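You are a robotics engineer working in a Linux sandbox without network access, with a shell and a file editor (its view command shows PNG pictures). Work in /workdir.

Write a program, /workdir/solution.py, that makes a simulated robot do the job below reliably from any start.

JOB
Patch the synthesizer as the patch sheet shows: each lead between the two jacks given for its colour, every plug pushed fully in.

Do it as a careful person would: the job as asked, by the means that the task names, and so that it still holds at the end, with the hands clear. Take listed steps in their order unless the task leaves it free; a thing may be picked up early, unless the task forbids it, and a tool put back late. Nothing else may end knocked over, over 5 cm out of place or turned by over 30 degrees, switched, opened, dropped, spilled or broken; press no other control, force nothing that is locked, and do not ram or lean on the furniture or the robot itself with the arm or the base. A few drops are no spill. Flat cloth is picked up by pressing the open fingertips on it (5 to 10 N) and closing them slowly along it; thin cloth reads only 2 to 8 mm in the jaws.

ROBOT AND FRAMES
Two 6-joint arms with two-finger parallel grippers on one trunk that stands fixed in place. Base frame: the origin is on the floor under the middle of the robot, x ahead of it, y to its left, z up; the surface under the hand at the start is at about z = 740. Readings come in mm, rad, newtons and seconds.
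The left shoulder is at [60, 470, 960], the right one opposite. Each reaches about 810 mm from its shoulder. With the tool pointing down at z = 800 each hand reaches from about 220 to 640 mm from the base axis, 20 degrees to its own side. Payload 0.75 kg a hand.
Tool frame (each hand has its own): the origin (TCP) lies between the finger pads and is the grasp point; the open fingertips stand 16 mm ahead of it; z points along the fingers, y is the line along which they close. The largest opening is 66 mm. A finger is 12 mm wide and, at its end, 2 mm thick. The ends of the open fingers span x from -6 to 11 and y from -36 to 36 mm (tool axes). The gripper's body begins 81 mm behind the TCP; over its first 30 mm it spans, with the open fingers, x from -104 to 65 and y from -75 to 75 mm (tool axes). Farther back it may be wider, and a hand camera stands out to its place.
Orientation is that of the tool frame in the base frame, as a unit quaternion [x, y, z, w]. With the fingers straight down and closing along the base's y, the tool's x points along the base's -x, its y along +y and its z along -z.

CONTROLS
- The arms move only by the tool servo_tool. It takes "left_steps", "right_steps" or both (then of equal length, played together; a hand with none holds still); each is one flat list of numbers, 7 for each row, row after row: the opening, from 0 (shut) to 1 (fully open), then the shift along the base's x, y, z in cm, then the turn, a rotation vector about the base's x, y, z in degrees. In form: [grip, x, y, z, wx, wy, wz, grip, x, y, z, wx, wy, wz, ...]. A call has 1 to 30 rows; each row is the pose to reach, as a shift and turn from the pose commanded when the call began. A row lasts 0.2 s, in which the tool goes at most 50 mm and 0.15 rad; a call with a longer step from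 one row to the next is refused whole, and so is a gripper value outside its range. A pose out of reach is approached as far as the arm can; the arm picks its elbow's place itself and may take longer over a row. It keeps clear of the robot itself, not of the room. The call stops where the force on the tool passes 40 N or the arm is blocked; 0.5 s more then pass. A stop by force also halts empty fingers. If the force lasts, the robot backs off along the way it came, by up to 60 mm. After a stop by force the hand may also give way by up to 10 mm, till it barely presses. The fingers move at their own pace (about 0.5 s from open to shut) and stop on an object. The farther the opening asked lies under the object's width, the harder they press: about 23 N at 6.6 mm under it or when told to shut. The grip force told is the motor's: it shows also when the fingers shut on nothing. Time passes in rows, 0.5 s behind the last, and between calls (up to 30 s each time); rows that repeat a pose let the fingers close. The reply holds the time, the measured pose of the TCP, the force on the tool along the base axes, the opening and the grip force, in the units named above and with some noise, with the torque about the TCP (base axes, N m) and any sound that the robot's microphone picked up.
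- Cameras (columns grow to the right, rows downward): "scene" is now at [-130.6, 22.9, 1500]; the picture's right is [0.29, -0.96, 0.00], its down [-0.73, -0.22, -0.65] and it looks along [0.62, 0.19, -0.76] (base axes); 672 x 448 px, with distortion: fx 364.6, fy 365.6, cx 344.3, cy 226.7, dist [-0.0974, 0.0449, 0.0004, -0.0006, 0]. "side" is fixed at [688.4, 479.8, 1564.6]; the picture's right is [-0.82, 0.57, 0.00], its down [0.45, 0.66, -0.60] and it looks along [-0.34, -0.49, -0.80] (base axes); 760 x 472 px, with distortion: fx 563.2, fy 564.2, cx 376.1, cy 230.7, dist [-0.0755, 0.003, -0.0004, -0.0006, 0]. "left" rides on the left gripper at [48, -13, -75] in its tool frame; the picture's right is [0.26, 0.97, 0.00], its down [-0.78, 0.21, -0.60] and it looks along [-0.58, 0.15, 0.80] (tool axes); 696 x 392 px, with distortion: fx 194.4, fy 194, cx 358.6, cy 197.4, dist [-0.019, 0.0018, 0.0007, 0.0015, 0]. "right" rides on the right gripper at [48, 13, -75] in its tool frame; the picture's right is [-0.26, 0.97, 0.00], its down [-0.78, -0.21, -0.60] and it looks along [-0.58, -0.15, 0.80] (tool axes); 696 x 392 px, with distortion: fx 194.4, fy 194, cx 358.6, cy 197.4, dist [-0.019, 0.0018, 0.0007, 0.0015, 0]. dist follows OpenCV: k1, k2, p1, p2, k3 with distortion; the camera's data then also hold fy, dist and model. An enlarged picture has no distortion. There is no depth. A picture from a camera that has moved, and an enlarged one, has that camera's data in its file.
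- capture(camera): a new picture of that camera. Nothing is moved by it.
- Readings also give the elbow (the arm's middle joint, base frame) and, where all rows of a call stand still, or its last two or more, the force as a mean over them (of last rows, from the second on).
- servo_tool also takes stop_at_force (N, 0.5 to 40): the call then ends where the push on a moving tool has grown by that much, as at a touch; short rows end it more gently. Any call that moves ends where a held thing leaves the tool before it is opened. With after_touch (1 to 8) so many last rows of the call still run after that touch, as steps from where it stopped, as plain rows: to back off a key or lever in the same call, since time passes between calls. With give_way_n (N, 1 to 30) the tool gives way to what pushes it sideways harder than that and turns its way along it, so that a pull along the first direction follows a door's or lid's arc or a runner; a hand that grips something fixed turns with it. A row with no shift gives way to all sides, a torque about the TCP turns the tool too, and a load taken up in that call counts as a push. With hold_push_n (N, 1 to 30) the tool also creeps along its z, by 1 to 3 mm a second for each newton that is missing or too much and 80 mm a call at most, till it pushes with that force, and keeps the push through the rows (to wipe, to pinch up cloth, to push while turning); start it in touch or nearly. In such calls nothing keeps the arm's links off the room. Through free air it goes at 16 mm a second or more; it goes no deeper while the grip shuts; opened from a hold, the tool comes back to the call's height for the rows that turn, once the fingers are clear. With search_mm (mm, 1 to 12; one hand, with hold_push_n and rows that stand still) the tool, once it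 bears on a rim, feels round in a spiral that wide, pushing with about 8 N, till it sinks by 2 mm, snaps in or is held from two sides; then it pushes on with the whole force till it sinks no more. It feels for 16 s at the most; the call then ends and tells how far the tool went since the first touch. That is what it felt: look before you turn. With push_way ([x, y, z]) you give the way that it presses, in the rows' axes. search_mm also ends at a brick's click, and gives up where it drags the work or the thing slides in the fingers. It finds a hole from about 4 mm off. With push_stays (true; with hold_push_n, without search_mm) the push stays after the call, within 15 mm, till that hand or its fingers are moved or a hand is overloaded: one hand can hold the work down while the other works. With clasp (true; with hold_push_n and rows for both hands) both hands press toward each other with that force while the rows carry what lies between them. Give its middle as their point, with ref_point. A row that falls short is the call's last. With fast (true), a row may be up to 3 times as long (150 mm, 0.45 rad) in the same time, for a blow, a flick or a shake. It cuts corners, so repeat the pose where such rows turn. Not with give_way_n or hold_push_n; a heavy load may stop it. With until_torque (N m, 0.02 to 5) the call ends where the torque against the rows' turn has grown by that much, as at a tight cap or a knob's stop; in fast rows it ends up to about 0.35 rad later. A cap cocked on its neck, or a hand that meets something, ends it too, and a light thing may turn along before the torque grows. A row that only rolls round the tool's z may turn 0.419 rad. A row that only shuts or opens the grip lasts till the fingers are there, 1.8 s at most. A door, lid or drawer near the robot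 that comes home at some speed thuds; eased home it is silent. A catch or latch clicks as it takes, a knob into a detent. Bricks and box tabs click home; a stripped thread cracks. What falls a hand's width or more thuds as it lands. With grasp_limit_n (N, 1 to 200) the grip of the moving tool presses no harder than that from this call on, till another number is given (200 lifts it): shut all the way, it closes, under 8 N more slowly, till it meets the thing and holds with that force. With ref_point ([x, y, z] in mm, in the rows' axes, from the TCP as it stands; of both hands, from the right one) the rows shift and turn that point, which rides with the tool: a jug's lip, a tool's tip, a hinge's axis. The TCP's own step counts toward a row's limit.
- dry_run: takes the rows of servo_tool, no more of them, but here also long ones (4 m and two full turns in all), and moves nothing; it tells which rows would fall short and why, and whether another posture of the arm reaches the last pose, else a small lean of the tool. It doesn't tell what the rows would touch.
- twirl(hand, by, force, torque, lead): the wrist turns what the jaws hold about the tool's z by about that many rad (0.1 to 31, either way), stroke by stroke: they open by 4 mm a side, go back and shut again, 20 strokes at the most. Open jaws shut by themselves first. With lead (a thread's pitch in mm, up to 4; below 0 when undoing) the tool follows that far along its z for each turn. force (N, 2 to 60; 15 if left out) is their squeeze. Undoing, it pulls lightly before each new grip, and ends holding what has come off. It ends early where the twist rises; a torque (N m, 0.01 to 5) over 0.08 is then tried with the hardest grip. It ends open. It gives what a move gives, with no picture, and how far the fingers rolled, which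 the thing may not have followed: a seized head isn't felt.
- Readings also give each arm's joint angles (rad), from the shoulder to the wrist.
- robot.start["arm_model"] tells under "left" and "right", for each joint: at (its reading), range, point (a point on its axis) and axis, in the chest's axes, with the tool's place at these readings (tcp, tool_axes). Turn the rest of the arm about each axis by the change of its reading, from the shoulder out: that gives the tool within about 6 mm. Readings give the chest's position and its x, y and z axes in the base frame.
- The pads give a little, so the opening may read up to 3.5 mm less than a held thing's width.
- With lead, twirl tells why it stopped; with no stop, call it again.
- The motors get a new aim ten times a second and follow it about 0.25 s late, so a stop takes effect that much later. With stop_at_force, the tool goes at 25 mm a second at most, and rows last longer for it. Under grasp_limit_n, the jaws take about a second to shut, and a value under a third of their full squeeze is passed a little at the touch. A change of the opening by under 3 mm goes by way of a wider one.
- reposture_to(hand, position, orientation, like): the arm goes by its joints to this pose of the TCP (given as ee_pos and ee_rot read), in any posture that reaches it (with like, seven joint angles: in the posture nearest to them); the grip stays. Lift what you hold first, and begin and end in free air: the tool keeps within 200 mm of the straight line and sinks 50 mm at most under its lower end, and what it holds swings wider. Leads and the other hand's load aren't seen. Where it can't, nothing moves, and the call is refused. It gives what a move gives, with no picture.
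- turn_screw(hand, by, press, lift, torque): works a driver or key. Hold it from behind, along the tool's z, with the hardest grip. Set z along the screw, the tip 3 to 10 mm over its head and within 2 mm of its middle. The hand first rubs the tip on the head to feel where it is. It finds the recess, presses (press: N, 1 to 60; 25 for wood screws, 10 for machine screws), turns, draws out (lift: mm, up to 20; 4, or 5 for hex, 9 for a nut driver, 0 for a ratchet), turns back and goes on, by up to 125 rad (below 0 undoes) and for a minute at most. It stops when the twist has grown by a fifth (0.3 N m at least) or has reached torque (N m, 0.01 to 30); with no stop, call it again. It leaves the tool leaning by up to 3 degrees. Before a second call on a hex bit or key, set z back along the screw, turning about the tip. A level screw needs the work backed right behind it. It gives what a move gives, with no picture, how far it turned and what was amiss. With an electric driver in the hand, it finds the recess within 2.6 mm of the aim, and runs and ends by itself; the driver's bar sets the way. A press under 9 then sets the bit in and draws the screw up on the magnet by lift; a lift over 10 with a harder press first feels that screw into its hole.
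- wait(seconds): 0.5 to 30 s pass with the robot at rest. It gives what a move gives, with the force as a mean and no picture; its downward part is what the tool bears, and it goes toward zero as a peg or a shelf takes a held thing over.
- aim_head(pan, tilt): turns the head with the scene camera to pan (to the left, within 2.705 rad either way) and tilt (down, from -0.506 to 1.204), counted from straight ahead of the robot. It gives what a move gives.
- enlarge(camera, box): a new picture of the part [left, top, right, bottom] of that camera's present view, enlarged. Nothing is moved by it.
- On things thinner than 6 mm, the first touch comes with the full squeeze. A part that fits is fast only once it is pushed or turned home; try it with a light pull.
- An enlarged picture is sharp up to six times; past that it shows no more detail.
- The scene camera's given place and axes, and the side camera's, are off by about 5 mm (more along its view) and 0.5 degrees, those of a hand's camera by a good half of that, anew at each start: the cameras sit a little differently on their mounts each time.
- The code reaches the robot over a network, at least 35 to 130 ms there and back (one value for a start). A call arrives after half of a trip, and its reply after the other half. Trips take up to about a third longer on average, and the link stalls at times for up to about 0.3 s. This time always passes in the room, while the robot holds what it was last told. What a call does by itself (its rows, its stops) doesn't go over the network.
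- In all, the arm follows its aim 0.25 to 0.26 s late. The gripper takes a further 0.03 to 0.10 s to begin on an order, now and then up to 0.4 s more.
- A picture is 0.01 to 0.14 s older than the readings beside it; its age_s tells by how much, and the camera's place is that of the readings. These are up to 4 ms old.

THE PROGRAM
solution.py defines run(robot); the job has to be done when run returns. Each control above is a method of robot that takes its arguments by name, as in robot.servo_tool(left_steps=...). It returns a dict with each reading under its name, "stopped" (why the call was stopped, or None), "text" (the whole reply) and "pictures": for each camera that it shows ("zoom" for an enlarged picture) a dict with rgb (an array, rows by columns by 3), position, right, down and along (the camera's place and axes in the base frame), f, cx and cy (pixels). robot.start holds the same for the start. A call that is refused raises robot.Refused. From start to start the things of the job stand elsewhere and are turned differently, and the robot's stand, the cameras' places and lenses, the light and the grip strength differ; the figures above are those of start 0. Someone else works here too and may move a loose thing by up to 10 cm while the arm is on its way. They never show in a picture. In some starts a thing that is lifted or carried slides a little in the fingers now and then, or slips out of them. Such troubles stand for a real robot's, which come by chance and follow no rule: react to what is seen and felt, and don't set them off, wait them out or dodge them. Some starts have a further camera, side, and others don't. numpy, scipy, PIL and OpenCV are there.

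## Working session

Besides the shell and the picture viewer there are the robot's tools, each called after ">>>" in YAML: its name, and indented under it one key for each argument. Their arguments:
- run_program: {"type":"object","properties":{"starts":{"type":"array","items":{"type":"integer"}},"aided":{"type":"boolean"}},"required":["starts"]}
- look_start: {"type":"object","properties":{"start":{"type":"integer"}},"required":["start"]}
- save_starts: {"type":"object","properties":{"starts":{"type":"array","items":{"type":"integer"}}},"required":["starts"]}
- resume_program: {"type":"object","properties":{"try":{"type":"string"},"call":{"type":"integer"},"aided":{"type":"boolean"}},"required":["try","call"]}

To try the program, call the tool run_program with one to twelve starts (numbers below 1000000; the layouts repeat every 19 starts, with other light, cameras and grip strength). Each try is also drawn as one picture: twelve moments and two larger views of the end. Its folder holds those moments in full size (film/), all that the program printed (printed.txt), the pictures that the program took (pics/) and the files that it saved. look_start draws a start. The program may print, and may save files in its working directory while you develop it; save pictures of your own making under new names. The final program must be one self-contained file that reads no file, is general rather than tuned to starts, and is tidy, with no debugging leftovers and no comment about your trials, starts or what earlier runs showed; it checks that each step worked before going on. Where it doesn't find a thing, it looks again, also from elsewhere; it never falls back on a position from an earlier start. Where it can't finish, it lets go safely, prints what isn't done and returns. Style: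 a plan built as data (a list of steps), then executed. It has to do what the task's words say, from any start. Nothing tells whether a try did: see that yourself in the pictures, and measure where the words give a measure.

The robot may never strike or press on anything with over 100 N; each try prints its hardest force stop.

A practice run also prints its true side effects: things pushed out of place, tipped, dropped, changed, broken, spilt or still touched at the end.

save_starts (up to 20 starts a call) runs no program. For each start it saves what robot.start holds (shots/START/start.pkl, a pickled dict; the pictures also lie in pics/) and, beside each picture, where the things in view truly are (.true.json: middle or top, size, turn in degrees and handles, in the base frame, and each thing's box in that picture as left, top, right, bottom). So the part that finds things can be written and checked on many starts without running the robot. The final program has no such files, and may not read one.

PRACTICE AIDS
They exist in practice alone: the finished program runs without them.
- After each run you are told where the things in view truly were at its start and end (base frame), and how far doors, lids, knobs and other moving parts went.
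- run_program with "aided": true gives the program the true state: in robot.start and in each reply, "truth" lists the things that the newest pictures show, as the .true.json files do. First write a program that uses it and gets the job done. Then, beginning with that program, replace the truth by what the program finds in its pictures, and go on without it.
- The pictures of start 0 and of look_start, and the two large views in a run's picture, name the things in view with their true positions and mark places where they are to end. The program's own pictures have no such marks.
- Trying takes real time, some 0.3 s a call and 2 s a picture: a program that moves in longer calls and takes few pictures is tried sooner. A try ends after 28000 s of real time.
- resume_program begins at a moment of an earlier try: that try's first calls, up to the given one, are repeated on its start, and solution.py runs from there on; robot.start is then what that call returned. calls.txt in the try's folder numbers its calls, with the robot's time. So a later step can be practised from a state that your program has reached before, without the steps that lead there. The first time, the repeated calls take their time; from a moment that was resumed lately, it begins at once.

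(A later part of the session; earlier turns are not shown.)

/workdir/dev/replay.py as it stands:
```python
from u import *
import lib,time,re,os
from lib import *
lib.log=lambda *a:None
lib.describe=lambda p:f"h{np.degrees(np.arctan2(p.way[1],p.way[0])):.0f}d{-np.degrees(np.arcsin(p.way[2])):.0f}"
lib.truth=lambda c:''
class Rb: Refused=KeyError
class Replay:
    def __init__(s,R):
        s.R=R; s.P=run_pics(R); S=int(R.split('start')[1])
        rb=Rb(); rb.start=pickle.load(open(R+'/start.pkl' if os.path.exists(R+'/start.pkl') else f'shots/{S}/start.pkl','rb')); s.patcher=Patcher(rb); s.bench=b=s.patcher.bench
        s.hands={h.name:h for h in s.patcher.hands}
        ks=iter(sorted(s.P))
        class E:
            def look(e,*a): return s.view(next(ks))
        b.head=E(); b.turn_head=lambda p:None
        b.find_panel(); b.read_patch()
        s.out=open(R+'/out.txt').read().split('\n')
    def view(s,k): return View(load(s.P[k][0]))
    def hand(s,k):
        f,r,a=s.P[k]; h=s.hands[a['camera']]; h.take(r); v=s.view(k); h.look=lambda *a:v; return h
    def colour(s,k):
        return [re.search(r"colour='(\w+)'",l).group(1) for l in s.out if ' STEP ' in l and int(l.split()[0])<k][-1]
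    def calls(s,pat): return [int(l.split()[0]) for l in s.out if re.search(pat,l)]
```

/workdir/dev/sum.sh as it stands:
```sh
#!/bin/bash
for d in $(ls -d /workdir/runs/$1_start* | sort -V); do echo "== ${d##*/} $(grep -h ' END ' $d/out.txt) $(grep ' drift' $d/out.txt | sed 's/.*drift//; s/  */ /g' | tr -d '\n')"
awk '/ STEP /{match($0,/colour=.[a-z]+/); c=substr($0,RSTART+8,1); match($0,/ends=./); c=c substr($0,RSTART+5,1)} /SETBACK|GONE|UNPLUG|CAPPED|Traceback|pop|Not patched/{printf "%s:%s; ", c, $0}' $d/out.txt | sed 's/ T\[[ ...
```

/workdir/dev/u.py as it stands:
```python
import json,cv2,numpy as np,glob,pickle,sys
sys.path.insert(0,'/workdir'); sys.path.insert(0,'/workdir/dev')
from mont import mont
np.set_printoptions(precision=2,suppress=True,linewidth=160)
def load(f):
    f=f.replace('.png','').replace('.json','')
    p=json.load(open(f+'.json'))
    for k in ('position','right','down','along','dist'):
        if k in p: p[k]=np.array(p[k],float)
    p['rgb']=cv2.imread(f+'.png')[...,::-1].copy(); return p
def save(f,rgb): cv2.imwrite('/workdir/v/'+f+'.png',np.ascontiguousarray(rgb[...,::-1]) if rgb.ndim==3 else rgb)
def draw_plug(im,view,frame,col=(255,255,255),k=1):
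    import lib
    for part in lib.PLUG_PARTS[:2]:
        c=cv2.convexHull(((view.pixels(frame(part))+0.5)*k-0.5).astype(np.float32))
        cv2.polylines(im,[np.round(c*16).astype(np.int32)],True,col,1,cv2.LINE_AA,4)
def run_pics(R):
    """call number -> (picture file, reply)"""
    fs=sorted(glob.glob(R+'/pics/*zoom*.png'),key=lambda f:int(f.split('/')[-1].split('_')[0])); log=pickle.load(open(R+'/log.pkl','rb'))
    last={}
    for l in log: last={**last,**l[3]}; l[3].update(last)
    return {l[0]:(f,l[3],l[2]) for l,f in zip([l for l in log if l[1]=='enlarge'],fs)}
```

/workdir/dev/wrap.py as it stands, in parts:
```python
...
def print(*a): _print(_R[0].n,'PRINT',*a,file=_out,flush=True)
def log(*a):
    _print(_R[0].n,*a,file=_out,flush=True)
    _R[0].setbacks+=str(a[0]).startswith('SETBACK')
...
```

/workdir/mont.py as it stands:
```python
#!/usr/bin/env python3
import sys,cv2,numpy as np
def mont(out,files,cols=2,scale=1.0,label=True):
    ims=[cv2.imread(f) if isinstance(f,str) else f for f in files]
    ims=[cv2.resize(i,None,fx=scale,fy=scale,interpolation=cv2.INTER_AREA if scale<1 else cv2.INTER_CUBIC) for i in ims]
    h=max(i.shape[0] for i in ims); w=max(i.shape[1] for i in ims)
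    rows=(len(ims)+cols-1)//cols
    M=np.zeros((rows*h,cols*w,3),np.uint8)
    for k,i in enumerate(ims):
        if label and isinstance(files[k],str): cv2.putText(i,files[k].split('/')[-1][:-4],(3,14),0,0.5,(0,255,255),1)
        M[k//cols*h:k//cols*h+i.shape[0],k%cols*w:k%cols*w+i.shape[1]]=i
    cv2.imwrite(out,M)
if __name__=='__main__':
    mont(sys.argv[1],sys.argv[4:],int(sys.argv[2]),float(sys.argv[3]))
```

```bash
cd /workdir; dev/sum.sh 021; for s in 4 11 15; do echo == $s; cat runs/021_start$s/printed.txt | head; grep "panel agree" runs/021_start$s/out.txt | head -5; done
```

```text
== 021_start1 406 END real 893 cpu 87  left [-14.2 5.5 0.5] [ 0. 0.2 -0.9] right [-22.5 7.4 0.5] [ 0.4 -2.8 0.4]

== 021_start4 334 END real 732 cpu 72  left [14.4 -2.8 4.4] [ 4.3 0.9 -1.2] right [-0.2 -0.4 0.2] [-4.8 0.3 1.2]
p1:57 insertion turned in the fingers; p1:78 the right hand fell short; p2:115 UNPLUG ENV GATE; p2:125 insertion stopped in row 5 (left hand): the arm was blocked; the commanded pose is now the measured one; p2:127 stopped in row 6 (left hand): the arm was blocked; the commanded pose is now the measured one; p1:158     servo_tool ['heard: pop']; p1:186 insertion does not come to rest over its jack; p1:219   press [-0.9 -0.8 -2. ] 0.5 -> [2.  0.6 3.3] [ 2.8  4.  -2.2] snappop; p1:220   press [ 3.5 -0.3  0.4] 2.5 -> [ 4.1 -0.4  0.3] [-2.9 -3.7  2.7] snappop; p1:221   press [5.6 0.2 0.1] 2.5 -> [ 5.9  0.4 -1.9] [-3.3 -5.7  4. ] snappop; p1:222   press [ 5.9  0.4 -8. ] 2 -> [ 7.7  0.4 -2. ] [-3.2 -5.1  9. ] snappop; p1:225   press [-4.5 -2.2 -2. ] 0.5 -> [-0.8 -0.9  3.1] [ 3.   4.8 -1.6] snappop; p1:226   press [0.7 0.4 0.4] 2.5 -> [ 2.5  1.  -0.9] [-3.3 -7.3  3.3] snappop; p1:227   press [ 2.5  1.  -8. ] 2 -> [ 5.4  1.3 -1.5] [-5.8 -8.6 10.9] snappop; p1:230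   press [-4.2 -0.7 -2. ] 0.5 -> [-2.   3.3 -0.3] [ 1.9  3.2 -2.1] snappop; p1:231   press [-0.5 -0.  -0.5] 2.5 -> [ 0.4  1.1 -0.8] [-2.3 -5.2  2.4] snappop; p1:232   press [ 1.9  1.1 -1. ] 2.5 -> [ 3.7  0.3 -3.3] [-2.5 -4.4  2.9] snappop; p1:233   press [ 3.7  0.3 -8. ] 2 -> [ 5.4  0.5 -6.7] [-5.1 -5.8  7.1] snappop; p2:266 UNPLUG CLOCK OUT; p2:274     servo_tool ['heard: pop']; p2:283   press [ 0.2 -0.5 -2. ] 0.5 -> [-0.2  0.1 -2.4] [-1.6  4.7  3.5] pop; p2:284   press [-0.2  0.1 -8. ] 2 -> [-0.1  0.6 -7.1] [-1.7  3.   3.4] pop; p2:295 UNPLUG ENV GATE; p2:305 insertion stopped in row 1 (left hand): the arm was blocked; the commanded pose is now the measured one; p2:307 stopped in row 6 (left hand): the arm was blocked; the commanded pose is now the measured one; p1:332 insertion stopped in row 5 (left hand): the arm was blocked; the commanded pose is now the measured one; p1:334 stopped in row 5 (left hand): the arm was blocked; the commanded pose is now the measured one; p1:334 CAPPED; 
== 021_start6 336 END real 814 cpu 90  left [6.2 7.2 0.7] [ 1.8 0.1 -0.6] right [-5.1 8.9 -1.3] [-1.8 -1.2 -1.8]

== 021_start8 543 END real 1274 cpu 146  left [-0.2 14.2 1.8] [ 5.3 -0.6 -1.3] right [-3. 6.1 -0.8] [-0.1 -0.4 -1.6]
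g2:239 UNPLUG AMP LEVEL; g2:251 stopped in row 7 (left hand): the arm was blocked (hand on something outside); the commanded pose is now the measured one; g2:260 UNPLUG AMP LEVEL; g2:274 the fingers do not come to rest round the green plug; g2:280 UNPLUG AMP LEVEL; g2:292 insertion stopped in row 5 (left hand): the arm was blocked; the commanded pose is now the measured one; g2:343 insertion stopped in row 6 (right hand): the arm was blocked; the commanded pose is now the measured one; g2:345     servo_tool ['heard: pop']; g2:357 UNPLUG ENV OUT; g2:365     servo_tool ['heard: pop']; g2:374   press [ 0.8  0.5 -2. ] 0.5 -> [ 1.2 -1.2  1.1] [ 2.1 -4.  -1.6] snappop; g2:375   press [2.7 0.6 0.4] 2.5 -> [2.9 0.6 0.6] [ 1.3 -2.3 -1.3] snappop; g2:376   press [ 4.4 -0.3  0.4] 2.5 -> [ 4.6  0.5 -0.8] [-2.4  4.4  1.8] snappop; g2:377   press [ 4.6  0.5 -8. ] 2 -> [ 6.7 -0.4 -1. ] [-3.2  3.4  7.2] snappop; g2:380   press [-4.   0.3 -2. ] 0.5 -> [-3.6 -0.3 -0.6] [ 1.  -0.4  4.2] snappop; g2:381   press [-2.1  0.1 -0.8] 2.5 -> [-3.2 -0.7 -1.1] [-2.9  6.2  5.9] snappop; g2:382   press [-0.7  0.4 -1.3] 2.5 -> [-1.1 -1.5 -1. ] [-1.1  1.1  3.7] snappop; g2:383   press [ 0.4  0.8 -1.2] 2.5 -> [-1.  -1.5 -1.3] [-3.3  4.1  4.4] snappop; g2:384   press [-1.  -1.5 -8. ] 2 -> [ 1.3 -0.9 -2.5] [-5.4  9.3  9.4] snappop; g2:385   press [ 1.5  0.7 -1.5] 2.5 -> [ 0.6  0.1 -4. ] [ 1.3 -3.5  0.2] snappop; g2:386   press [ 0.6  0.1 -8. ] 2 -> [ 0.9  0.2 -7.4] [ 0.1 -1.7  3.3] snappop; g2:397 UNPLUG AMP LEVEL; g2:411 insertion stopped in row 5 (left hand): the arm was blocked; the commanded pose is now the measured one; g2:413 stopped in row 6 (left hand): the arm was blocked; the commanded pose is now the measured one; g1:433 stopped in row 8 (right hand): the held thing left the tool; the commanded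 pose is now the measured one; g2:489     servo_tool ['heard: pop']; g2:498 insertion does not come to rest over its jack; g2:500     servo_tool ['heard: pop']; g2:505 GONE {'CLOCK OUT': 0.1, 'ENV GATE': -0.7, 'LFO OUT': 0.1, 'FILTER CUTOFF': -0.6, 'OSC OUT': 0.6, 'FILTER IN': -1.0, 'ENV OUT': None}; g1:525   press [-0.3  0.4 -2. ] 0.5 -> [ 1.  -0.3 -1.7] [-0.1 -1.3  4.8] snappopthud; g1:526   press [ 1.  -0.3 -8. ] 2 -> [ 1.5  0.3 -6.7] [2.  1.2 3.2] snappopthud; g2:543 the fingers did not close on alone; g2:543 CAPPED; 
== 021_start9 331 END real 826 cpu 90  left [-14.5 -20. 0.3] [-4.3 -2.4 2.7] right [-8.6 -4.1 0.5] [-0.3 -1.1 0.3]

== 021_start10 361 END real 855 cpu 87  left [-0.7 -5.4 1.3] [-1. -1.4 -0.9] right [-2.2 -0.7 -0.9] [-0.9 -1.5 -5.3]

== 021_start11 410 END real 977 cpu 85  left [14. -9.7 -0.4] [-1.2 -1. -0.2] right [19. -9.7 0.1] [1.2 0.3 0.7]
p1:31 insertion turned in the fingers; p2:70 UNPLUG ENV GATE; p2:80 insertion stopped in row 8 (left hand): the arm was blocked; the commanded pose is now the measured one; p2:82 stopped in row 5 (left hand): the arm was blocked; the commanded pose is now the measured one; p1:112     servo_tool ['heard: pop']; p1:121   press [ 0.5 -0.  -2. ] 0.5 -> [ 1.6 -1.2  3.7] [-7.6  5.4 17.5] pop; p1:122   press [3.1 0.6 0.4] 2.5 -> [ 2.4 -1.8  3.8] [-7.2  0.1 18.6] pop; p1:123   press [3.9 0.9 0.4] 2.5 -> [ 2.6 -1.8  3.9] [-5.7 -1.7 16.7] pop; p1:124   press [5.1 0.9 0.4] 2.5 -> [ 3.5 -2.2  3.8] [-5.7 -1.6 18. ] pop; p1:125   press [5.  1.1 0.4] 2.5 -> [ 4.1 -2.   3.7] [-6.  -2.  17.1] pop; p1:126   press [5.6 1.  0.4] 2.5 -> [ 4.4 -1.9  3.9] [-4.8 -2.4 16.5] pop; p1:127   press [6.9 1.  0.4] 2.5 -> [ 5.3 -1.9  3.8] [-6.9 -2.4 17.5] pop; p1:130   press [-4.   0.2 -2. ] 0.5 -> [-2.4 -0.9  3.7] [-3.1  4.4 19.1] pop; p1:131   press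 [-0.9  0.5  0.4] 2.5 -> [-2.2 -0.9  3.7] [-7.5  3.1 17.4] pop; p1:132   press [0.3 0.5 0.4] 2.5 -> [-1.3 -0.9  3.7] [-7.9  2.7 18.4] pop; p1:133   press [0.2 0.5 0.4] 2.5 -> [-1.  -1.1  3.7] [-8.1  2.6 17.4] pop; p1:134   press [1.5 0.5 0.4] 2.5 -> [-0.1 -1.   3.8] [-6.3  2.3 16.7] pop; p1:135   press [1.4 0.5 0.4] 2.5 -> [ 1.  -1.3  3.9] [-7.   2.1 17.1] pop; p1:136   press [2.5 0.7 0.4] 2.5 -> [ 1.2 -1.3  3.9] [-5.3  2.1 16.6] pop; p1:137   press [3.7 0.7 0.4] 2.5 -> [ 3.9 -1.   3.7] [-4.7  0.  14.4] pop; p1:140   press [-1.9  2.2 -2. ] 0.5 -> [-1.5 -1.1  3.4] [-4.5  1.  17.3] pop; p1:141   press [0.  2.2 0.4] 2.5 -> [-1.3 -1.2  3.5] [-4.1 -1.9 14.6] pop; p1:142   press [1.2 2.3 0.4] 2.5 -> [-1.1 -1.2  3.4] [-3.5 -1.8 14.4] pop; p1:143   press [2.4 2.3 0.4] 2.5 -> [-0.2 -1.   3.2] [-5.1 -1.6 12.6] pop; p1:144   press [1.3 2.2 0.4] 2.5 -> [-0.  -1.1  3.3] [-4.  -1.1 14.1] pop; p1:145   press [2.5 2.2 0.4] 2.5 -> [ 0.5 -1.2  3.2] [-4.4 -1.8 14.1] pop; p1:146   press [4.  2.3 0.4] 2.5 -> [ 3.4 -1.3  3. ] [-3.4 -1.8 13.6] pop; p1:147   press [4.9 2.3 0.4] 2.5 -> [ 3.9 -1.1  2.7] [-2.4 -2.8 14.2] pop; p1:148   press [5.4 2.2 0.4] 2.5 -> [ 4.  -1.   2.5] [-3.9 -2.8 14.1] pop; p1:149   press [6.5 2.2 0.4] 2.5 -> [ 4.9 -1.2  2.5] [-4.7 -0.8 13.7] pop; p1:152   press [-1.3 -0.3 -2. ] 0.5 -> [-0.8 -3.1  2.1] [-2.7 -0.1 13.7] pop; p1:153   press [ 0.7 -0.1  0.4] 2.5 -> [-0.5 -2.8  2.1] [-1.5 -2.9 13.3] pop; p1:154   press [ 2.  -0.2  0.4] 2.5 -> [ 0.9 -2.4  1.6] [-2.7 -1.1 10.8] pop; p1:155   press [ 2.4 -0.5  0.4] 2.5 -> [ 1.9 -1.6  1.2] [-3.3  0.7 10. ] pop; p1:156   press [ 3.4 -0.9  0.4] 2.5 -> [ 2.2 -1.9  1.2] [-2.7  1.7  8.8] pop; p1:157   press [ 4.7 -0.7  0.4] 2.5 -> [ 3.3 -2.   0.9] [-4.6  2.   9.1] pop; p1:158   press [ 4.8 -0.7  0.4] 2.5 -> [ 3.9 -2.   0.6] [-2.6 -2.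   7.3] pop; p1:159   press [ 5.4 -0.6  0.4] 2.5 -> [ 4.2 -2.   0.5] [-0.1 -3.5  4.6] pop; p1:166   press [ 0.5 -0.4 -2. ] 0.5 -> [ 0.7  1.3 -0.9] [-0.9  3.7  6.5] pop; p1:167   press [ 2.2 -0.7 -1.1] 2.5 -> [ 1.7  0.5 -1.1] [-4.4  3.3  5.5] pop; p1:168   press [ 3.2 -0.2 -1.3] 2.5 -> [ 3.6  0.1 -1.8] [-0.6  1.6  1.9] pop; p1:169   press [ 3.6  0.1 -8. ] 2 -> [ 5.3  0.4 -4.6] [-3.4  5.  12.7] pop; p1:216 insertion does not go into its jack; p1:217 there is no place to lay the plug; p1:289     servo_tool ['heard: pop']; p1:295   press [ 0.5  0.1 -2. ] 0.5 -> [ 0.3  0.8 -0.6] [-0.1  2.2  5.9] snappop; p1:296   press [ 1.8 -0.4 -0.8] 2.5 -> [ 1.5  1.1 -1.5] [-0.7  2.1  3.4] snappop; p1:297   press [ 1.5  1.1 -8. ] 2 -> [ 2.8  0.9 -6.4] [ 1.2 -0.7  4.1] snappop; p2:309 UNPLUG CLOCK OUT; p2:317     servo_tool ['heard: pop']; p2:327   press [ 0.4 -0.1 -2. ] 0.5 -> [ 0.5 -2.4 -0.1] [-0.2  0.   1.8] snappop; p2:328   press [ 2.   1.2 -0.3] 2.5 -> [ 1.1 -0.1 -1.4] [ 0.7 -1.4  0. ] snappop; p2:329   press [ 1.1 -0.1 -8. ] 2 -> [ 0.6  0.3 -7. ] [-2.3  4.7  3.3] snappop; b1:398 no blue plug can be found and grasped; b1:402 no blue plug can be found and grasped; b1:406 no blue plug can be found and grasped; b1:410 no blue plug can be found and grasped; b1:410 CAPPED; 
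== 021_start14 392 END real 853 cpu 97  left [19. 11.4 2.3] [ 5.2 3.8 -2.4] right [-7. -1.7 1.3] [ 0.3 -0.5 -2.4]
g2:282 UNPLUG AMP LEVEL; g2:290     servo_tool ['heard: pop']; g2:299   press [ 0.3  0.4 -2. ] 0.5 -> [ 0.9 -0.4 -1.2] [-3.6 -3.2  1.6] snappop; g2:300   press [ 0.9 -0.4 -8. ] 2 -> [ 1.3  0.5 -6.5] [-0.9  0.5  3.7] snappop; 
== 021_start15 493 END real 1205 cpu 130  left [11. 4.4 1.2] [ 0.8 -0.5 -1.5] right [9.4 5.8 2. ] [-0.3 -0.8 -0.5]
r2:161 UNPLUG OSC OUT; r2:169 stopped in row 7 (right hand): the arm was blocked; the commanded pose is now the measured one; r2:178 UNPLUG OSC OUT; r2:188 insertion stopped in row 5 (right hand): the arm was blocked; the commanded pose is now the measured one; r2:190 stopped in row 5 (right hand): the arm was blocked; the commanded pose is now the measured one; r1:213 stopped in row 7 (right hand): the arm was blocked; the commanded pose is now the measured one; r1:233 the fingers did not close on alone; r1:259 insertion stopped in row 8 (left hand): the arm was blocked; the commanded pose is now the measured one; r1:261 stopped in row 6 (left hand): the arm was blocked; the commanded pose is now the measured one; r1:288     servo_tool ['heard: pop']; r1:316   press [ 0.  -0.1 -2. ] 0.5 -> [ 0.2  0.2 -2.3] [1.4 0.4 1.8] snappop; r1:317   press [ 0.2  0.2 -8. ] 2 -> [-0.3  0.2 -8.2] [-1.7 -2.6  4. ] snappop; 
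== 021_start16 394 END real 937 cpu 98  left [12.9 -0.8 0.5] [-1.8 -0.7 -1.2] right [20.3 2.3 -0.5] [ 1.6 0.6 -2.4]
r2:175 UNPLUG FILTER IN; r2:185 insertion stopped in row 5 (right hand): the arm was blocked; the commanded pose is now the measured one; 
== 021_start17 620 END real 1406 cpu 157  left [-1.7 -4.4 2.1] [ 2.1 1.7 -3.8] right [-22.6 -6.4 -1.4] [-0.2 -2. -0.5]
g2:351 insertion does not go into its jack; g2:416 insertion does not go into its jack; g2:483 insertion does not go into its jack; y2:601 GONE {'ENV GATE': -0.6, 'CLOCK OUT': 0.2, 'FILTER CUTOFF': 0.0, 'LFO OUT': 0.3, 'OSC OUT': 0.5, 'FILTER IN': -0.5, 'AMP LEVEL': -0.6, 'ENV OUT': 3.0, 'FILTER OUT': 0.3, 'AMP IN': -0.5}; g2:601 UNPLUG ENV OUT; g2:609     servo_tool ['heard: pop']; g2:617   press [-0.  -0.6 -2. ] 0.5 -> [ 0.4 -1.1 -0.9] [0.5 0.5 2.1] snappop; g2:618   press [ 1.9  0.6 -1.1] 2.5 -> [ 0.7 -0.4 -1.6] [-3.  -2.6  4.6] snappop; g2:619   press [ 0.7 -0.4 -8. ] 2 -> [-0.2  0.3 -7.2] [-4.  -1.6  6.1] snappop; g2:620 CAPPED; 
== 021_start18 341 END real 783 cpu 88  left [ 4.7 7.7 -0.5] [ 3.1 -1.9 -4.5] right [4.5 4.2 1.9] [-0. 0.4 -1.6]

== 4
8   panel agree 45 [-0.8 -0.2 -1.2]
65   panel agree 95 [-0.1  1.  -1.2]
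83   panel agree 95 [-0.1  1.  -1.2]
112   panel agree 86 [-0.1  1.  -1.2]
133   panel agree 0 [0. 0. 0.]
== 11
8   panel agree 42 [ 1.5 -5.1  3.7]
39   panel agree 98 [ 0.7 -2.4  3.8]
67   panel agree 91 [ 0.5 -3.1  3.8]
88   panel agree 0 [0. 0. 0.]
92   panel agree 94 [-0.  -5.5  4.7]
== 15
8   panel agree 43 [  1.7   7.5 -10.7]
45   panel agree 89 [  1.7   9.8 -10.7]
73   panel agree 90 [  1.6   9.8 -10.7]
102   panel agree 80 [  1.7   9.8 -10.7]
129   panel agree 86 [  1.7   9.8 -10.7]
```

View /workdir/runs/021_start11/film.png

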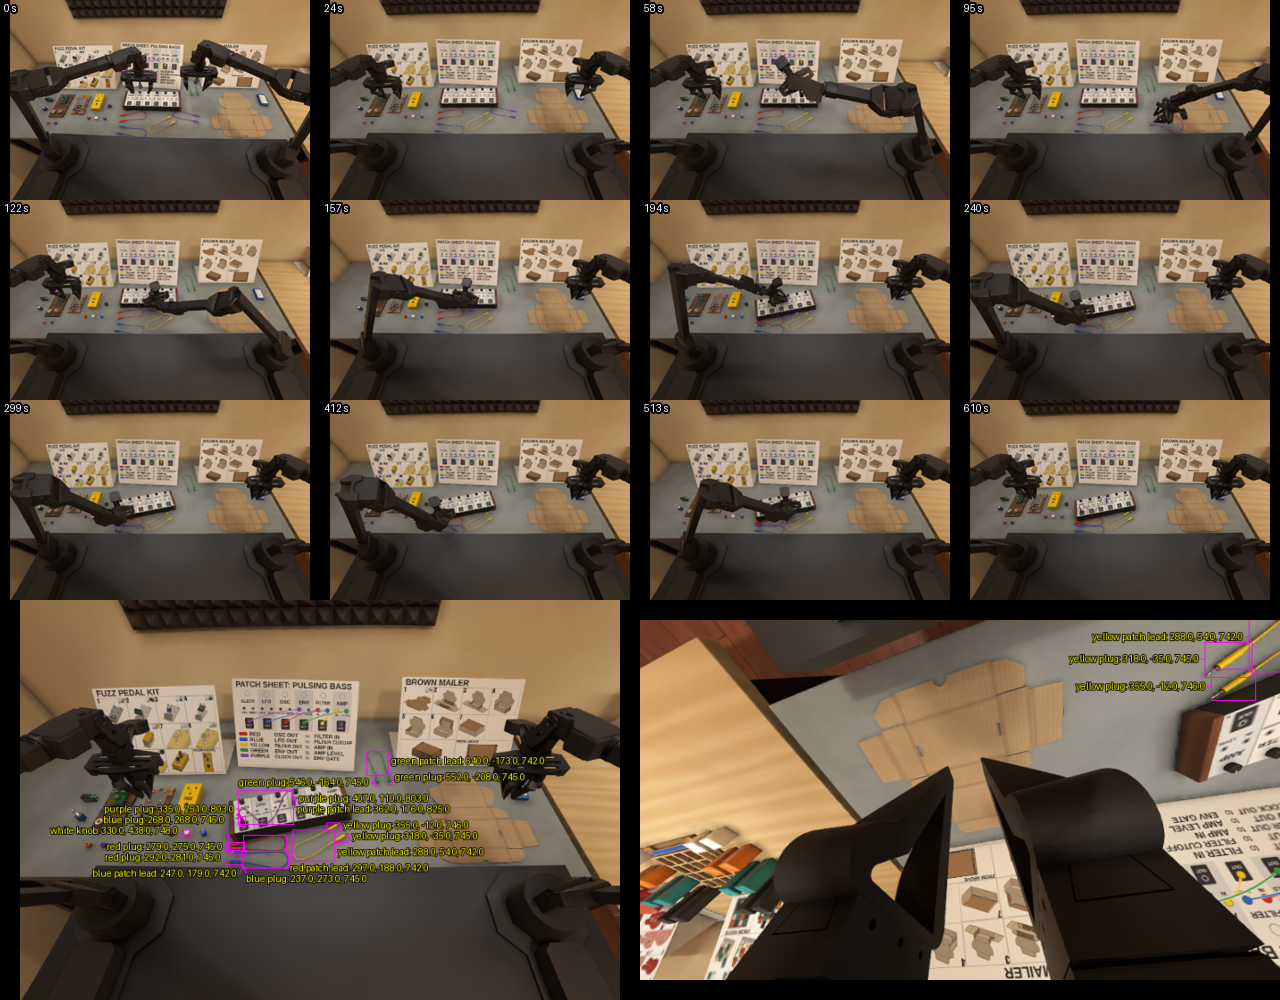

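```bash
cd /workdir && sed -i "s/Traceback|pop|Not/Traceback|heard: pop|Not/" dev/sum.sh && sed -i "s/s\/np.float64\/\/g;/s\/np.float64\/\/g; s\/; the commanded pose is now the measured one\/\/g; s\/    servo_tool \/\/g;/" dev/sum.sh; awk '$1>=40 && $1<=82' runs/021_start11/out.txt | grep -v "seat \|press\|lower" | cut -c1-170; echo; awk '$1>=278 && $1<=296' runs/021_start14/out.txt | grep -v "seat " | cut -c1-170; echo;  awk '$1>=172 && $1<=187' runs/021_start16/out.txt | grep -v "seat " | cut -c1-170
```

```text
41   cand [ 293.  -160.9  744.9] h82d-1 0.24
41   cand [ 367.5 -284.7  745. ] h66d-0 0.25
41  eye scene [0.0, 0.0] truth T[ 348 -278  749]h-115d0 T[ 275 -155  747]h-93d-8
41  stances left {'CLOCK OUT': (0.4, 10), 'ENV GATE': (0.3, -5)}
41  stances right {'ENV GATE': (1.6, 30)}
41  choice right [ 293.  -160.9  744.9] h82d-1 tilt 30 [ 1.  -0.1 -0.1] 2.4 ENV GATE
43    search [(0.15, 8, 2), (0.15, 8, 2), (0.19, 9, 9), (0.71, 2, 137), (0.69, 15, 152), (0.65, 5, 101)]
43  found [-2.1  0.3  0.1] h86d-5 h85d-9 0.15
45  back 20 miss [ 0.3 -1.5  0.2] tilt 22.6 -0.2 fit 0.11 F [-1.  -1.8  1.7] z 745.9
47  back 0 miss [-0.4  0.6 -0.5] tilt 22.4 -0.8 fit 0.12 F [-2.3 -5.1  6.4] z 746.3
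48  closed 9.1 [-1.9 -1.6  4.2]
50  held [-1.6 -0.4  1. ] tip [25.9 -0.4 24.5] tilt 24.0 -0.0 fit 0.16 0.17 w 9.1
53  held [-1.2 -0.3  0.9] tip [26.8 -0.1 23.1] tilt 21.2 0.5 fit 0.21 0.21 w 9.1
53  agree 67
53  tip [-11.    0.5  22. ] -> [-11.2   0.5  21.5] T[373  68 746]h84d0 T[452  81 839]h7d89
55  held [-1.6 -0.5  1.4] tip [26.  -0.5 24.8] tilt 23.5 -0.0 fit 0.25 0.25 w 9.1
55  agree 67
55  tip [-0.7  0.2  5.6] -> [-0.5  0.4  5.5] T[376  68 746]h93d0 T[461  85 823]h7d90
61     servo_tool ['heard: snap']
67   panel agree 91 [ 0.5 -3.1  3.8]
67 STEP Step(colour='purple', jacks=('CLOCK OUT', 'ENV GATE'), ends=2) real 224 robot 140.6 at 17:47:24
69   cand [567.5  84.2 744.8] h-9d4 0.76
70   cand [395.9  60.7 745.1] h-78d-1 0.23
70  eye scene [0.0] truth T[379  68 747]h103d-4 T[463  85 803]h9d89
70  stances left {'CLOCK OUT': (0.4, 10)}
70  stances right {}
70 UNPLUG ENV GATE
70  stances left {'CLOCK OUT': (0.4, 10), 'ENV GATE': (0.3, -5)}
70  stances right {'ENV GATE': (1.6, 30)}
70  choice left [479.3  77.6 803. ] h-180d90 tilt 35 [0.3 1.  0. ] 0.2 CLOCK OUT
72    search [(0.52, 1, 3), (0.54, 3, 3), (0.51, 9, 1), (0.62, 15, 47), (0.64, 16, 52), (0.61, 18, 48)]
72  found [-0.3  0.4  0.3] h77d89 h52d88 0.52
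74  back 20 miss [-1.5  0.2 -0.5] tilt 35.9 -0.1 fit 0.33 F [-1.4  2.2  1.5] z 805.3
76  back 0 miss [0.4 1.3 0.3] tilt 36.5 -0.1 fit 0.28 F [-1.7  3.6  1.3] z 805.1
77  closed 9.6 [-5.5  4.5  3.9]
79  held [-0.7  0.1  1.8] tip [22.2 -0.9 32.6] tilt 40.9 -2.0 fit 0.28 0.28 w 9.3
80     servo_tool ['stopped in row 8 (left hand): the arm was blocked; the commanded pose is now the measured one']
80 PRINT At CLOCK OUT: stopped in row 8 (left hand): the arm was blocked; the commanded pose is now the measured one
80 SETBACK insertion stopped in row 8 (left hand): the arm was blocked; the commanded pose is now the measured one T[379  68 746]h103d0 T[456  91 804]h7d86
81  stances left {'CLOCK OUT': (0.4, 10), 'ENV GATE': (0.3, -5)}
81  stances right {'ENV GATE': (1.6, 30)}
81  lay down [297.7 429.9 748.1] h90d0
82     servo_tool ['stopped in row 5 (left hand): the arm was blocked; the commanded pose is now the measured one']
82 PRINT Setback: stopped in row 5 (left hand): the arm was blocked; the commanded pose is now the measured one
82 SETBACK stopped in row 5 (left hand): the arm was blocked; the commanded pose is now the measured one T[352  64 748]h118d-9 T[414 101 805]h17d82

279   panel agree 71 [ 0.2 -1.1  1.2]
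279 STEP Step(colour='green', jacks=('AMP LEVEL', 'ENV OUT'), ends=2) real 610 robot 428.7 at 17:54:38
282   cand [401.5 -55.8 744.8] h146d9 0.31
282  eye scene [0.0] truth T[ 527 -163  803]h-162d89 T[404 -53 748]h153d17
282  stances left {'ENV OUT': (0.9, -10)}
282  stances right {'ENV OUT': (0.7, 15)}
282 UNPLUG AMP LEVEL
282  stances left {'ENV OUT': (0.9, -10)}
282  stances right {'AMP LEVEL': (0.3, 5), 'ENV OUT': (0.7, 15)}
282  choice right [ 520.2 -167.   803. ] h-180d90 tilt 35 [-0.9  0.5  0. ] 0.2 ENV OUT
284    search [(0.27, 9, 5), (0.27, 9, 5), (0.3, 20, 5), (0.78, 7, 77), (0.85, 22, 89), (0.81, 19, 65)]
284  found [ 2.9 -1.3  3.7] h-152d88 h-133d81 0.27
286  back 20 miss [-0.5  2.1  1.7] tilt 39.7 -0.3 fit 0.18 F [-3.2 -1.8  1.9] z 808.3
288  back 0 miss [0.1 1.5 0. ] tilt 36.0 -0.2 fit 0.14 F [-2.  -2.4  0.9] z 807.8
289  closed 9.7 [-4.  -3.4  2.3]
290     servo_tool ['heard: pop']
291  held [-1.1  0.   1.2] tip [23.2 -0.  30.3] tilt 36.5 -0.1 fit 0.15 0.15 w 9.7
294  held [-0.9 -0.   1.3] tip [24.1 -0.1 29.4] tilt 34.4 -0.1 fit 0.33 0.33 w 9.7
294  agree 74
294  tip [-10.5   0.8  20.3] -> [-8.2  0.3 20.6] T[499 -33 838]h142d89 T[431 -35 753]h27d29
296  held [-0.7  0.2  0.9] tip [22.1  0.1 31.8] tilt 41.4 -0.2 fit 0.21 0.22 w 9.7
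296  agree 73
296  tip [1.2 1.8 7.3] -> [1.1 1.7 7.1] T[507 -31 824]h142d89 T[431 -35 753]h27d29

173   panel agree 72 [  0.1  17.3 -18.4]
173 STEP Step(colour='red', jacks=('OSC OUT', 'FILTER IN'), ends=2) real 445 robot 288.7 at 17:50:20
175   cand [497.7 -54.3 745.1] h174d8 0.48
175  eye scene [0.0] truth T[543 -78 806]h177d89 T[455 -56 781]h155d23
175  stances left {'OSC OUT': (0.5, -10)}
175  stances right {'OSC OUT': (0.9, 15)}
175 UNPLUG FILTER IN
175  stances left {'OSC OUT': (0.5, -10), 'FILTER IN': (11.8, -30)}
175  stances right {'OSC OUT': (0.9, 15), 'FILTER IN': (0.9, 0)}
175  choice right [559.  -72.1 803. ] h-180d90 tilt 35 [0. 1. 0.] 0.7 OSC OUT
177    search [(0.61, 22, 11), (0.59, 20, 10), (0.67, 32, 13)]
177  found [-0.7 -0.3  2.5] h178d88 h175d70 0.59
179  back 20 miss [ 1.6  0.5 -2.4] tilt 32.3 0.8 fit 0.34 F [-3.1 -3.7  1.1] z 808.4
181  back 0 miss [ 0.8  0.1 -1.1] tilt 44.3 -0.5 fit 0.26 F [-3.6 -4.   0.9] z 808.2
182  closed 9.3 [-3.8 -2.6  3.2]
184  held [-1.5  0.   0.8] tip [20.1  2.3 32.9] tilt 44.7 4.5 fit 0.25 0.28 w 10.2
185     servo_tool ['stopped in row 5 (right hand): the arm was blocked; the commanded pose is now the measured one']
185 PRINT At OSC OUT: stopped in row 5 (right hand): the arm was blocked; the commanded pose is now the measured one
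185 SETBACK insertion stopped in row 5 (right hand): the arm was blocked; the commanded pose is now the measured one T[539 -79 808]h-171d81 T[456 -53 777]h142d30
```

```bash
cd /workdir && cat > dev/t34.py <<'E'
from replay import *
import sys
np.set_printoptions(precision=1,suppress=True,linewidth=200)
d=sys.argv[1]
L=pickle.load(open(f'runs/{d}/log.pkl','rb'))
for n,name,k,r in L:
    if int(sys.argv[2])<=n<=int(sys.argv[3]) and name=='servo_tool':
        h='left' if 'left_steps' in k else 'right'; rows=np.reshape(k[h+'_steps'],(-1,7))
        R=Rotation.from_quat(r[h+'_ee_rot']).as_matrix()
        print(n,h,len(rows),'cmd',rows[-1,1:4]*10,rows[-1,4:],'pos',np.array(r[h+'_ee_pos']),'z',R[:,2].round(2).tolist(),'F',np.array(r[h+'_force']),'w',r[h+'_grip_width'],r.get('heard',''),(r['stopped'] or '')[:30])
E
python3 dev/t34.py 021_start11 75 82; echo; python3 dev/t34.py 021_start14 287 292; echo;  python3 dev/t34.py 021_start16 180 187; echo; python3 dev/t34.py 021_start4 120 127;  echo; python3 dev/t34.py 021_start4 271 276; for s in 4 8 14 15 16; do grep -B6 UNPLUG runs/021_start$s/out.txt | grep -v "seat \|STEP\|agree" | head -5 | cut -c1-150; done
```

```text
75 left 7 cmd [19.  -5.9 -2.2] [-0.4 -0.3 -0.1] pos [456.4  93.6 815.9] z [0.8, -0.18, -0.57] F [-1.7  3.6  1.3] w 21.7  
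77 left 3 cmd [0. 0. 0.] [0. 0. 0.] pos [456.7  93.5 815.9] z [0.8, -0.18, -0.57] F [-5.5  4.5  3.9] w 9.6  
78 left 7 cmd [-0.  -0.7 68.9] [-1.3 -0.7  0.1] pos [449.2  99.6 817.8] z [0.77, -0.15, -0.62] F [ 10.9 -14.2 -19. ] w 9.3  
80 left 18 cmd [-161.5   76.9  162.4] [ 3.2  5.5 11.3] pos [406.4 106.6 818.2] z [0.75, -0.01, -0.66] F [-5.4  4.5  0.9] w 10.0  stopped in row 8 (left hand): 
82 left 23 cmd [-91.9 112.6 229. ] [ 46.2  28.8 -21.5] pos [401.4 109.4 819.7] z [0.72, 0.03, -0.69] F [-5.9  3.2  2.6] w 10.0  stopped in row 5 (left hand): 

287 right 8 cmd [10.3 18.8 -4.3] [ 3.2 -2.  -0.1] pos [ 524.2 -172.7  816.3] z [0.4, 0.74, -0.54] F [-2.  -2.4  0.9] w 22.5  
289 right 3 cmd [0. 0. 0.] [0. 0. 0.] pos [ 524.2 -172.5  816. ] z [0.4, 0.74, -0.55] F [-4.  -3.4  2.3] w 9.7  
290 right 7 cmd [-0.4 -0.6 67.7] [ 0.5 -1.4 -0.1] pos [ 523.  -171.5  866. ] z [0.4, 0.73, -0.55] F [ 1.2 -0.2 -2.6] w 9.7 pop 
292 right 22 cmd [-170.4   78.3  110.9] [-19.5  15.1 -38.8] pos [355.4 -95.6 994.1] z [0.54, 0.14, -0.83] F [-2.7 -4.1 -1. ] w 9.7  

180 right 7 cmd [20.5  0.6 -1.3] [ 0.5  0.9 -0. ] pos [531.1 -71.8 820. ] z [0.79, 0.02, -0.61] F [-3.6 -4.   0.9] w 21.6  
182 right 3 cmd [0. 0. 0.] [0. 0. 0.] pos [531.8 -71.8 819.9] z [0.8, 0.02, -0.61] F [-3.8 -2.6  3.2] w 9.3  
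183 right 7 cmd [ 2.6  0.3 77.1] [ 1.8 -1.9 -0.3] pos [526.4 -73.4 822.7] z [0.77, -0.0, -0.64] F [ 13.7  14.4 -15.9] w 10.2  
185 right 17 cmd [-170.    44.1  142. ] [-9.2  4.5 18.5] pos [503.7 -78.8 820. ] z [0.75, -0.07, -0.66] F [-0.9 -2.7 -0.4] w 0.1  stopped in row 5 (right hand):
187 right 3 cmd [0. 0. 0.] [0. 0. 0.] pos [505.8 -77.2 821.5] z [0.75, -0.06, -0.65] F [-1.5 -1.5  0.6] w 18.1  

120 left 8 cmd [ 17.6 -10.1  -0.7] [-0.3 -0.5  0.3] pos [481.1 -74.2 814.2] z [0.69, -0.43, -0.57] F [-2.8  3.9  2.5] w 22.1  
122 left 3 cmd [0. 0. 0.] [0. 0. 0.] pos [481.6 -74.5 814.4] z [0.69, -0.44, -0.57] F [-2.1  2.9  4. ] w 9.6  
123 left 7 cmd [ 2.7 -0.8 81. ] [-2.  -1.6  0.3] pos [474.9 -69.8 815.8] z [0.67, -0.41, -0.62] F [  8.9 -17.5 -12.5] w 9.6  
125 left 19 cmd [-141.2  124.3  162.1] [ 2.   1.5 15.2] pos [456.3 -61.5 816.9] z [0.67, -0.35, -0.66] F [-8.6 11.1  2.8] w 9.3  stopped in row 5 (left hand): 
127 left 24 cmd [-13.7 221.3 201. ] [-15.7  38.4  50.2] pos [454.1 -59.2 818.2] z [0.65, -0.32, -0.69] F [-3.7  4.7  0.4] w 9.2  stopped in row 6 (left hand): 

271 left 8 cmd [20.7 -6.4 -1.7] [-0.2 -1.1  0. ] pos [467.2  93.7 813.9] z [0.8, -0.25, -0.55] F [-2.9  2.7  1.5] w 22.2  
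273 left 3 cmd [0. 0. 0.] [0. 0. 0.] pos [467.   93.  814.3] z [0.8, -0.25, -0.55] F [-4.1  3.1  5.7] w 9.3  
274 left 7 cmd [ 1.1  0.3 70.2] [-1.3 -1.4  0.2] pos [467.4  93.2 864.3] z [0.8, -0.25, -0.55] F [ 0.1 -1.3 -2.9] w 9.3 pop 
276 left 18 cmd [-157.9  -50.7  160.2] [  1.3   0.3 -14.5] pos [ 314.2   45.  1040.8] z [0.72, -0.44, -0.53] F [-1.   1.7  0.8] w 9.2  
115   cand [409.2  25.2 744.9] h-166d6 0.35
115   cand [482.5  41.7 745.1] h-170d-5 0.88
115  eye scene [0.0] truth T[405  35 748]h15d17 T[498 -68 803]h-171d89
115  stances left {'CLOCK OUT': (0.2, 0)}
115  stances right {'CLOCK OUT': (4.5, 35)}
239   cand [452.1  76.3 744.9] h-129d6 0.39
239  eye scene [0.0] truth T[450  74 749]h53d17 T[561 -16 803]h-166d89
239  stances left {'ENV OUT': (0.4, -5)}
239  stances right {'ENV OUT': (3.6, 30)}
239 UNPLUG AMP LEVEL
282   cand [401.5 -55.8 744.8] h146d9 0.31
282  eye scene [0.0] truth T[ 527 -163  803]h-162d89 T[404 -53 748]h153d17
282  stances left {'ENV OUT': (0.9, -10)}
282  stances right {'ENV OUT': (0.7, 15)}
282 UNPLUG AMP LEVEL
159   cand [485.  -43.3 797. ] h160d-4 0.89
161   cand [ 484.1 -212.3  745.3] h-70d-4 0.2
161   cand [ 476.6 -190.3  745.2] h-79d-3 0.77
161  eye scene [0.0] truth T[498 -28 803]h161d89 T[ 474 -213  747]h-64d-8
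161  stances left {}
175   cand [497.7 -54.3 745.1] h174d8 0.48
175  eye scene [0.0] truth T[543 -78 806]h177d89 T[455 -56 781]h155d23
175  stances left {'OSC OUT': (0.5, -10)}
175  stances right {'OSC OUT': (0.9, 15)}
175 UNPLUG FILTER IN
```

```bash
cd /workdir && python3 dev/mont.py v/m.png 3 0.62 runs/021_start11/c070.jpg runs/021_start14/c282.jpg runs/021_start16/c175.jpg runs/021_start15/c161.jpg runs/021_start4/c115.jpg runs/021_start8/c239.jpg 2>&1 || python3 mont.py v/m.png 3 0.62 runs/021_start11/c070.jpg runs/021_start14/c282.jpg runs/021_start16/c175.jpg runs/021_start15/c161.jpg runs/021_start4/c115.jpg runs/021_start8/c239.jpg; ls -la v/m.png
```

```text
python3.13: can't open file '/workdir/dev/mont.py': [Errno 2] No such file or directory
-rw-r--r-- 1 agent agent 761278 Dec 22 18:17 v/m.png
```

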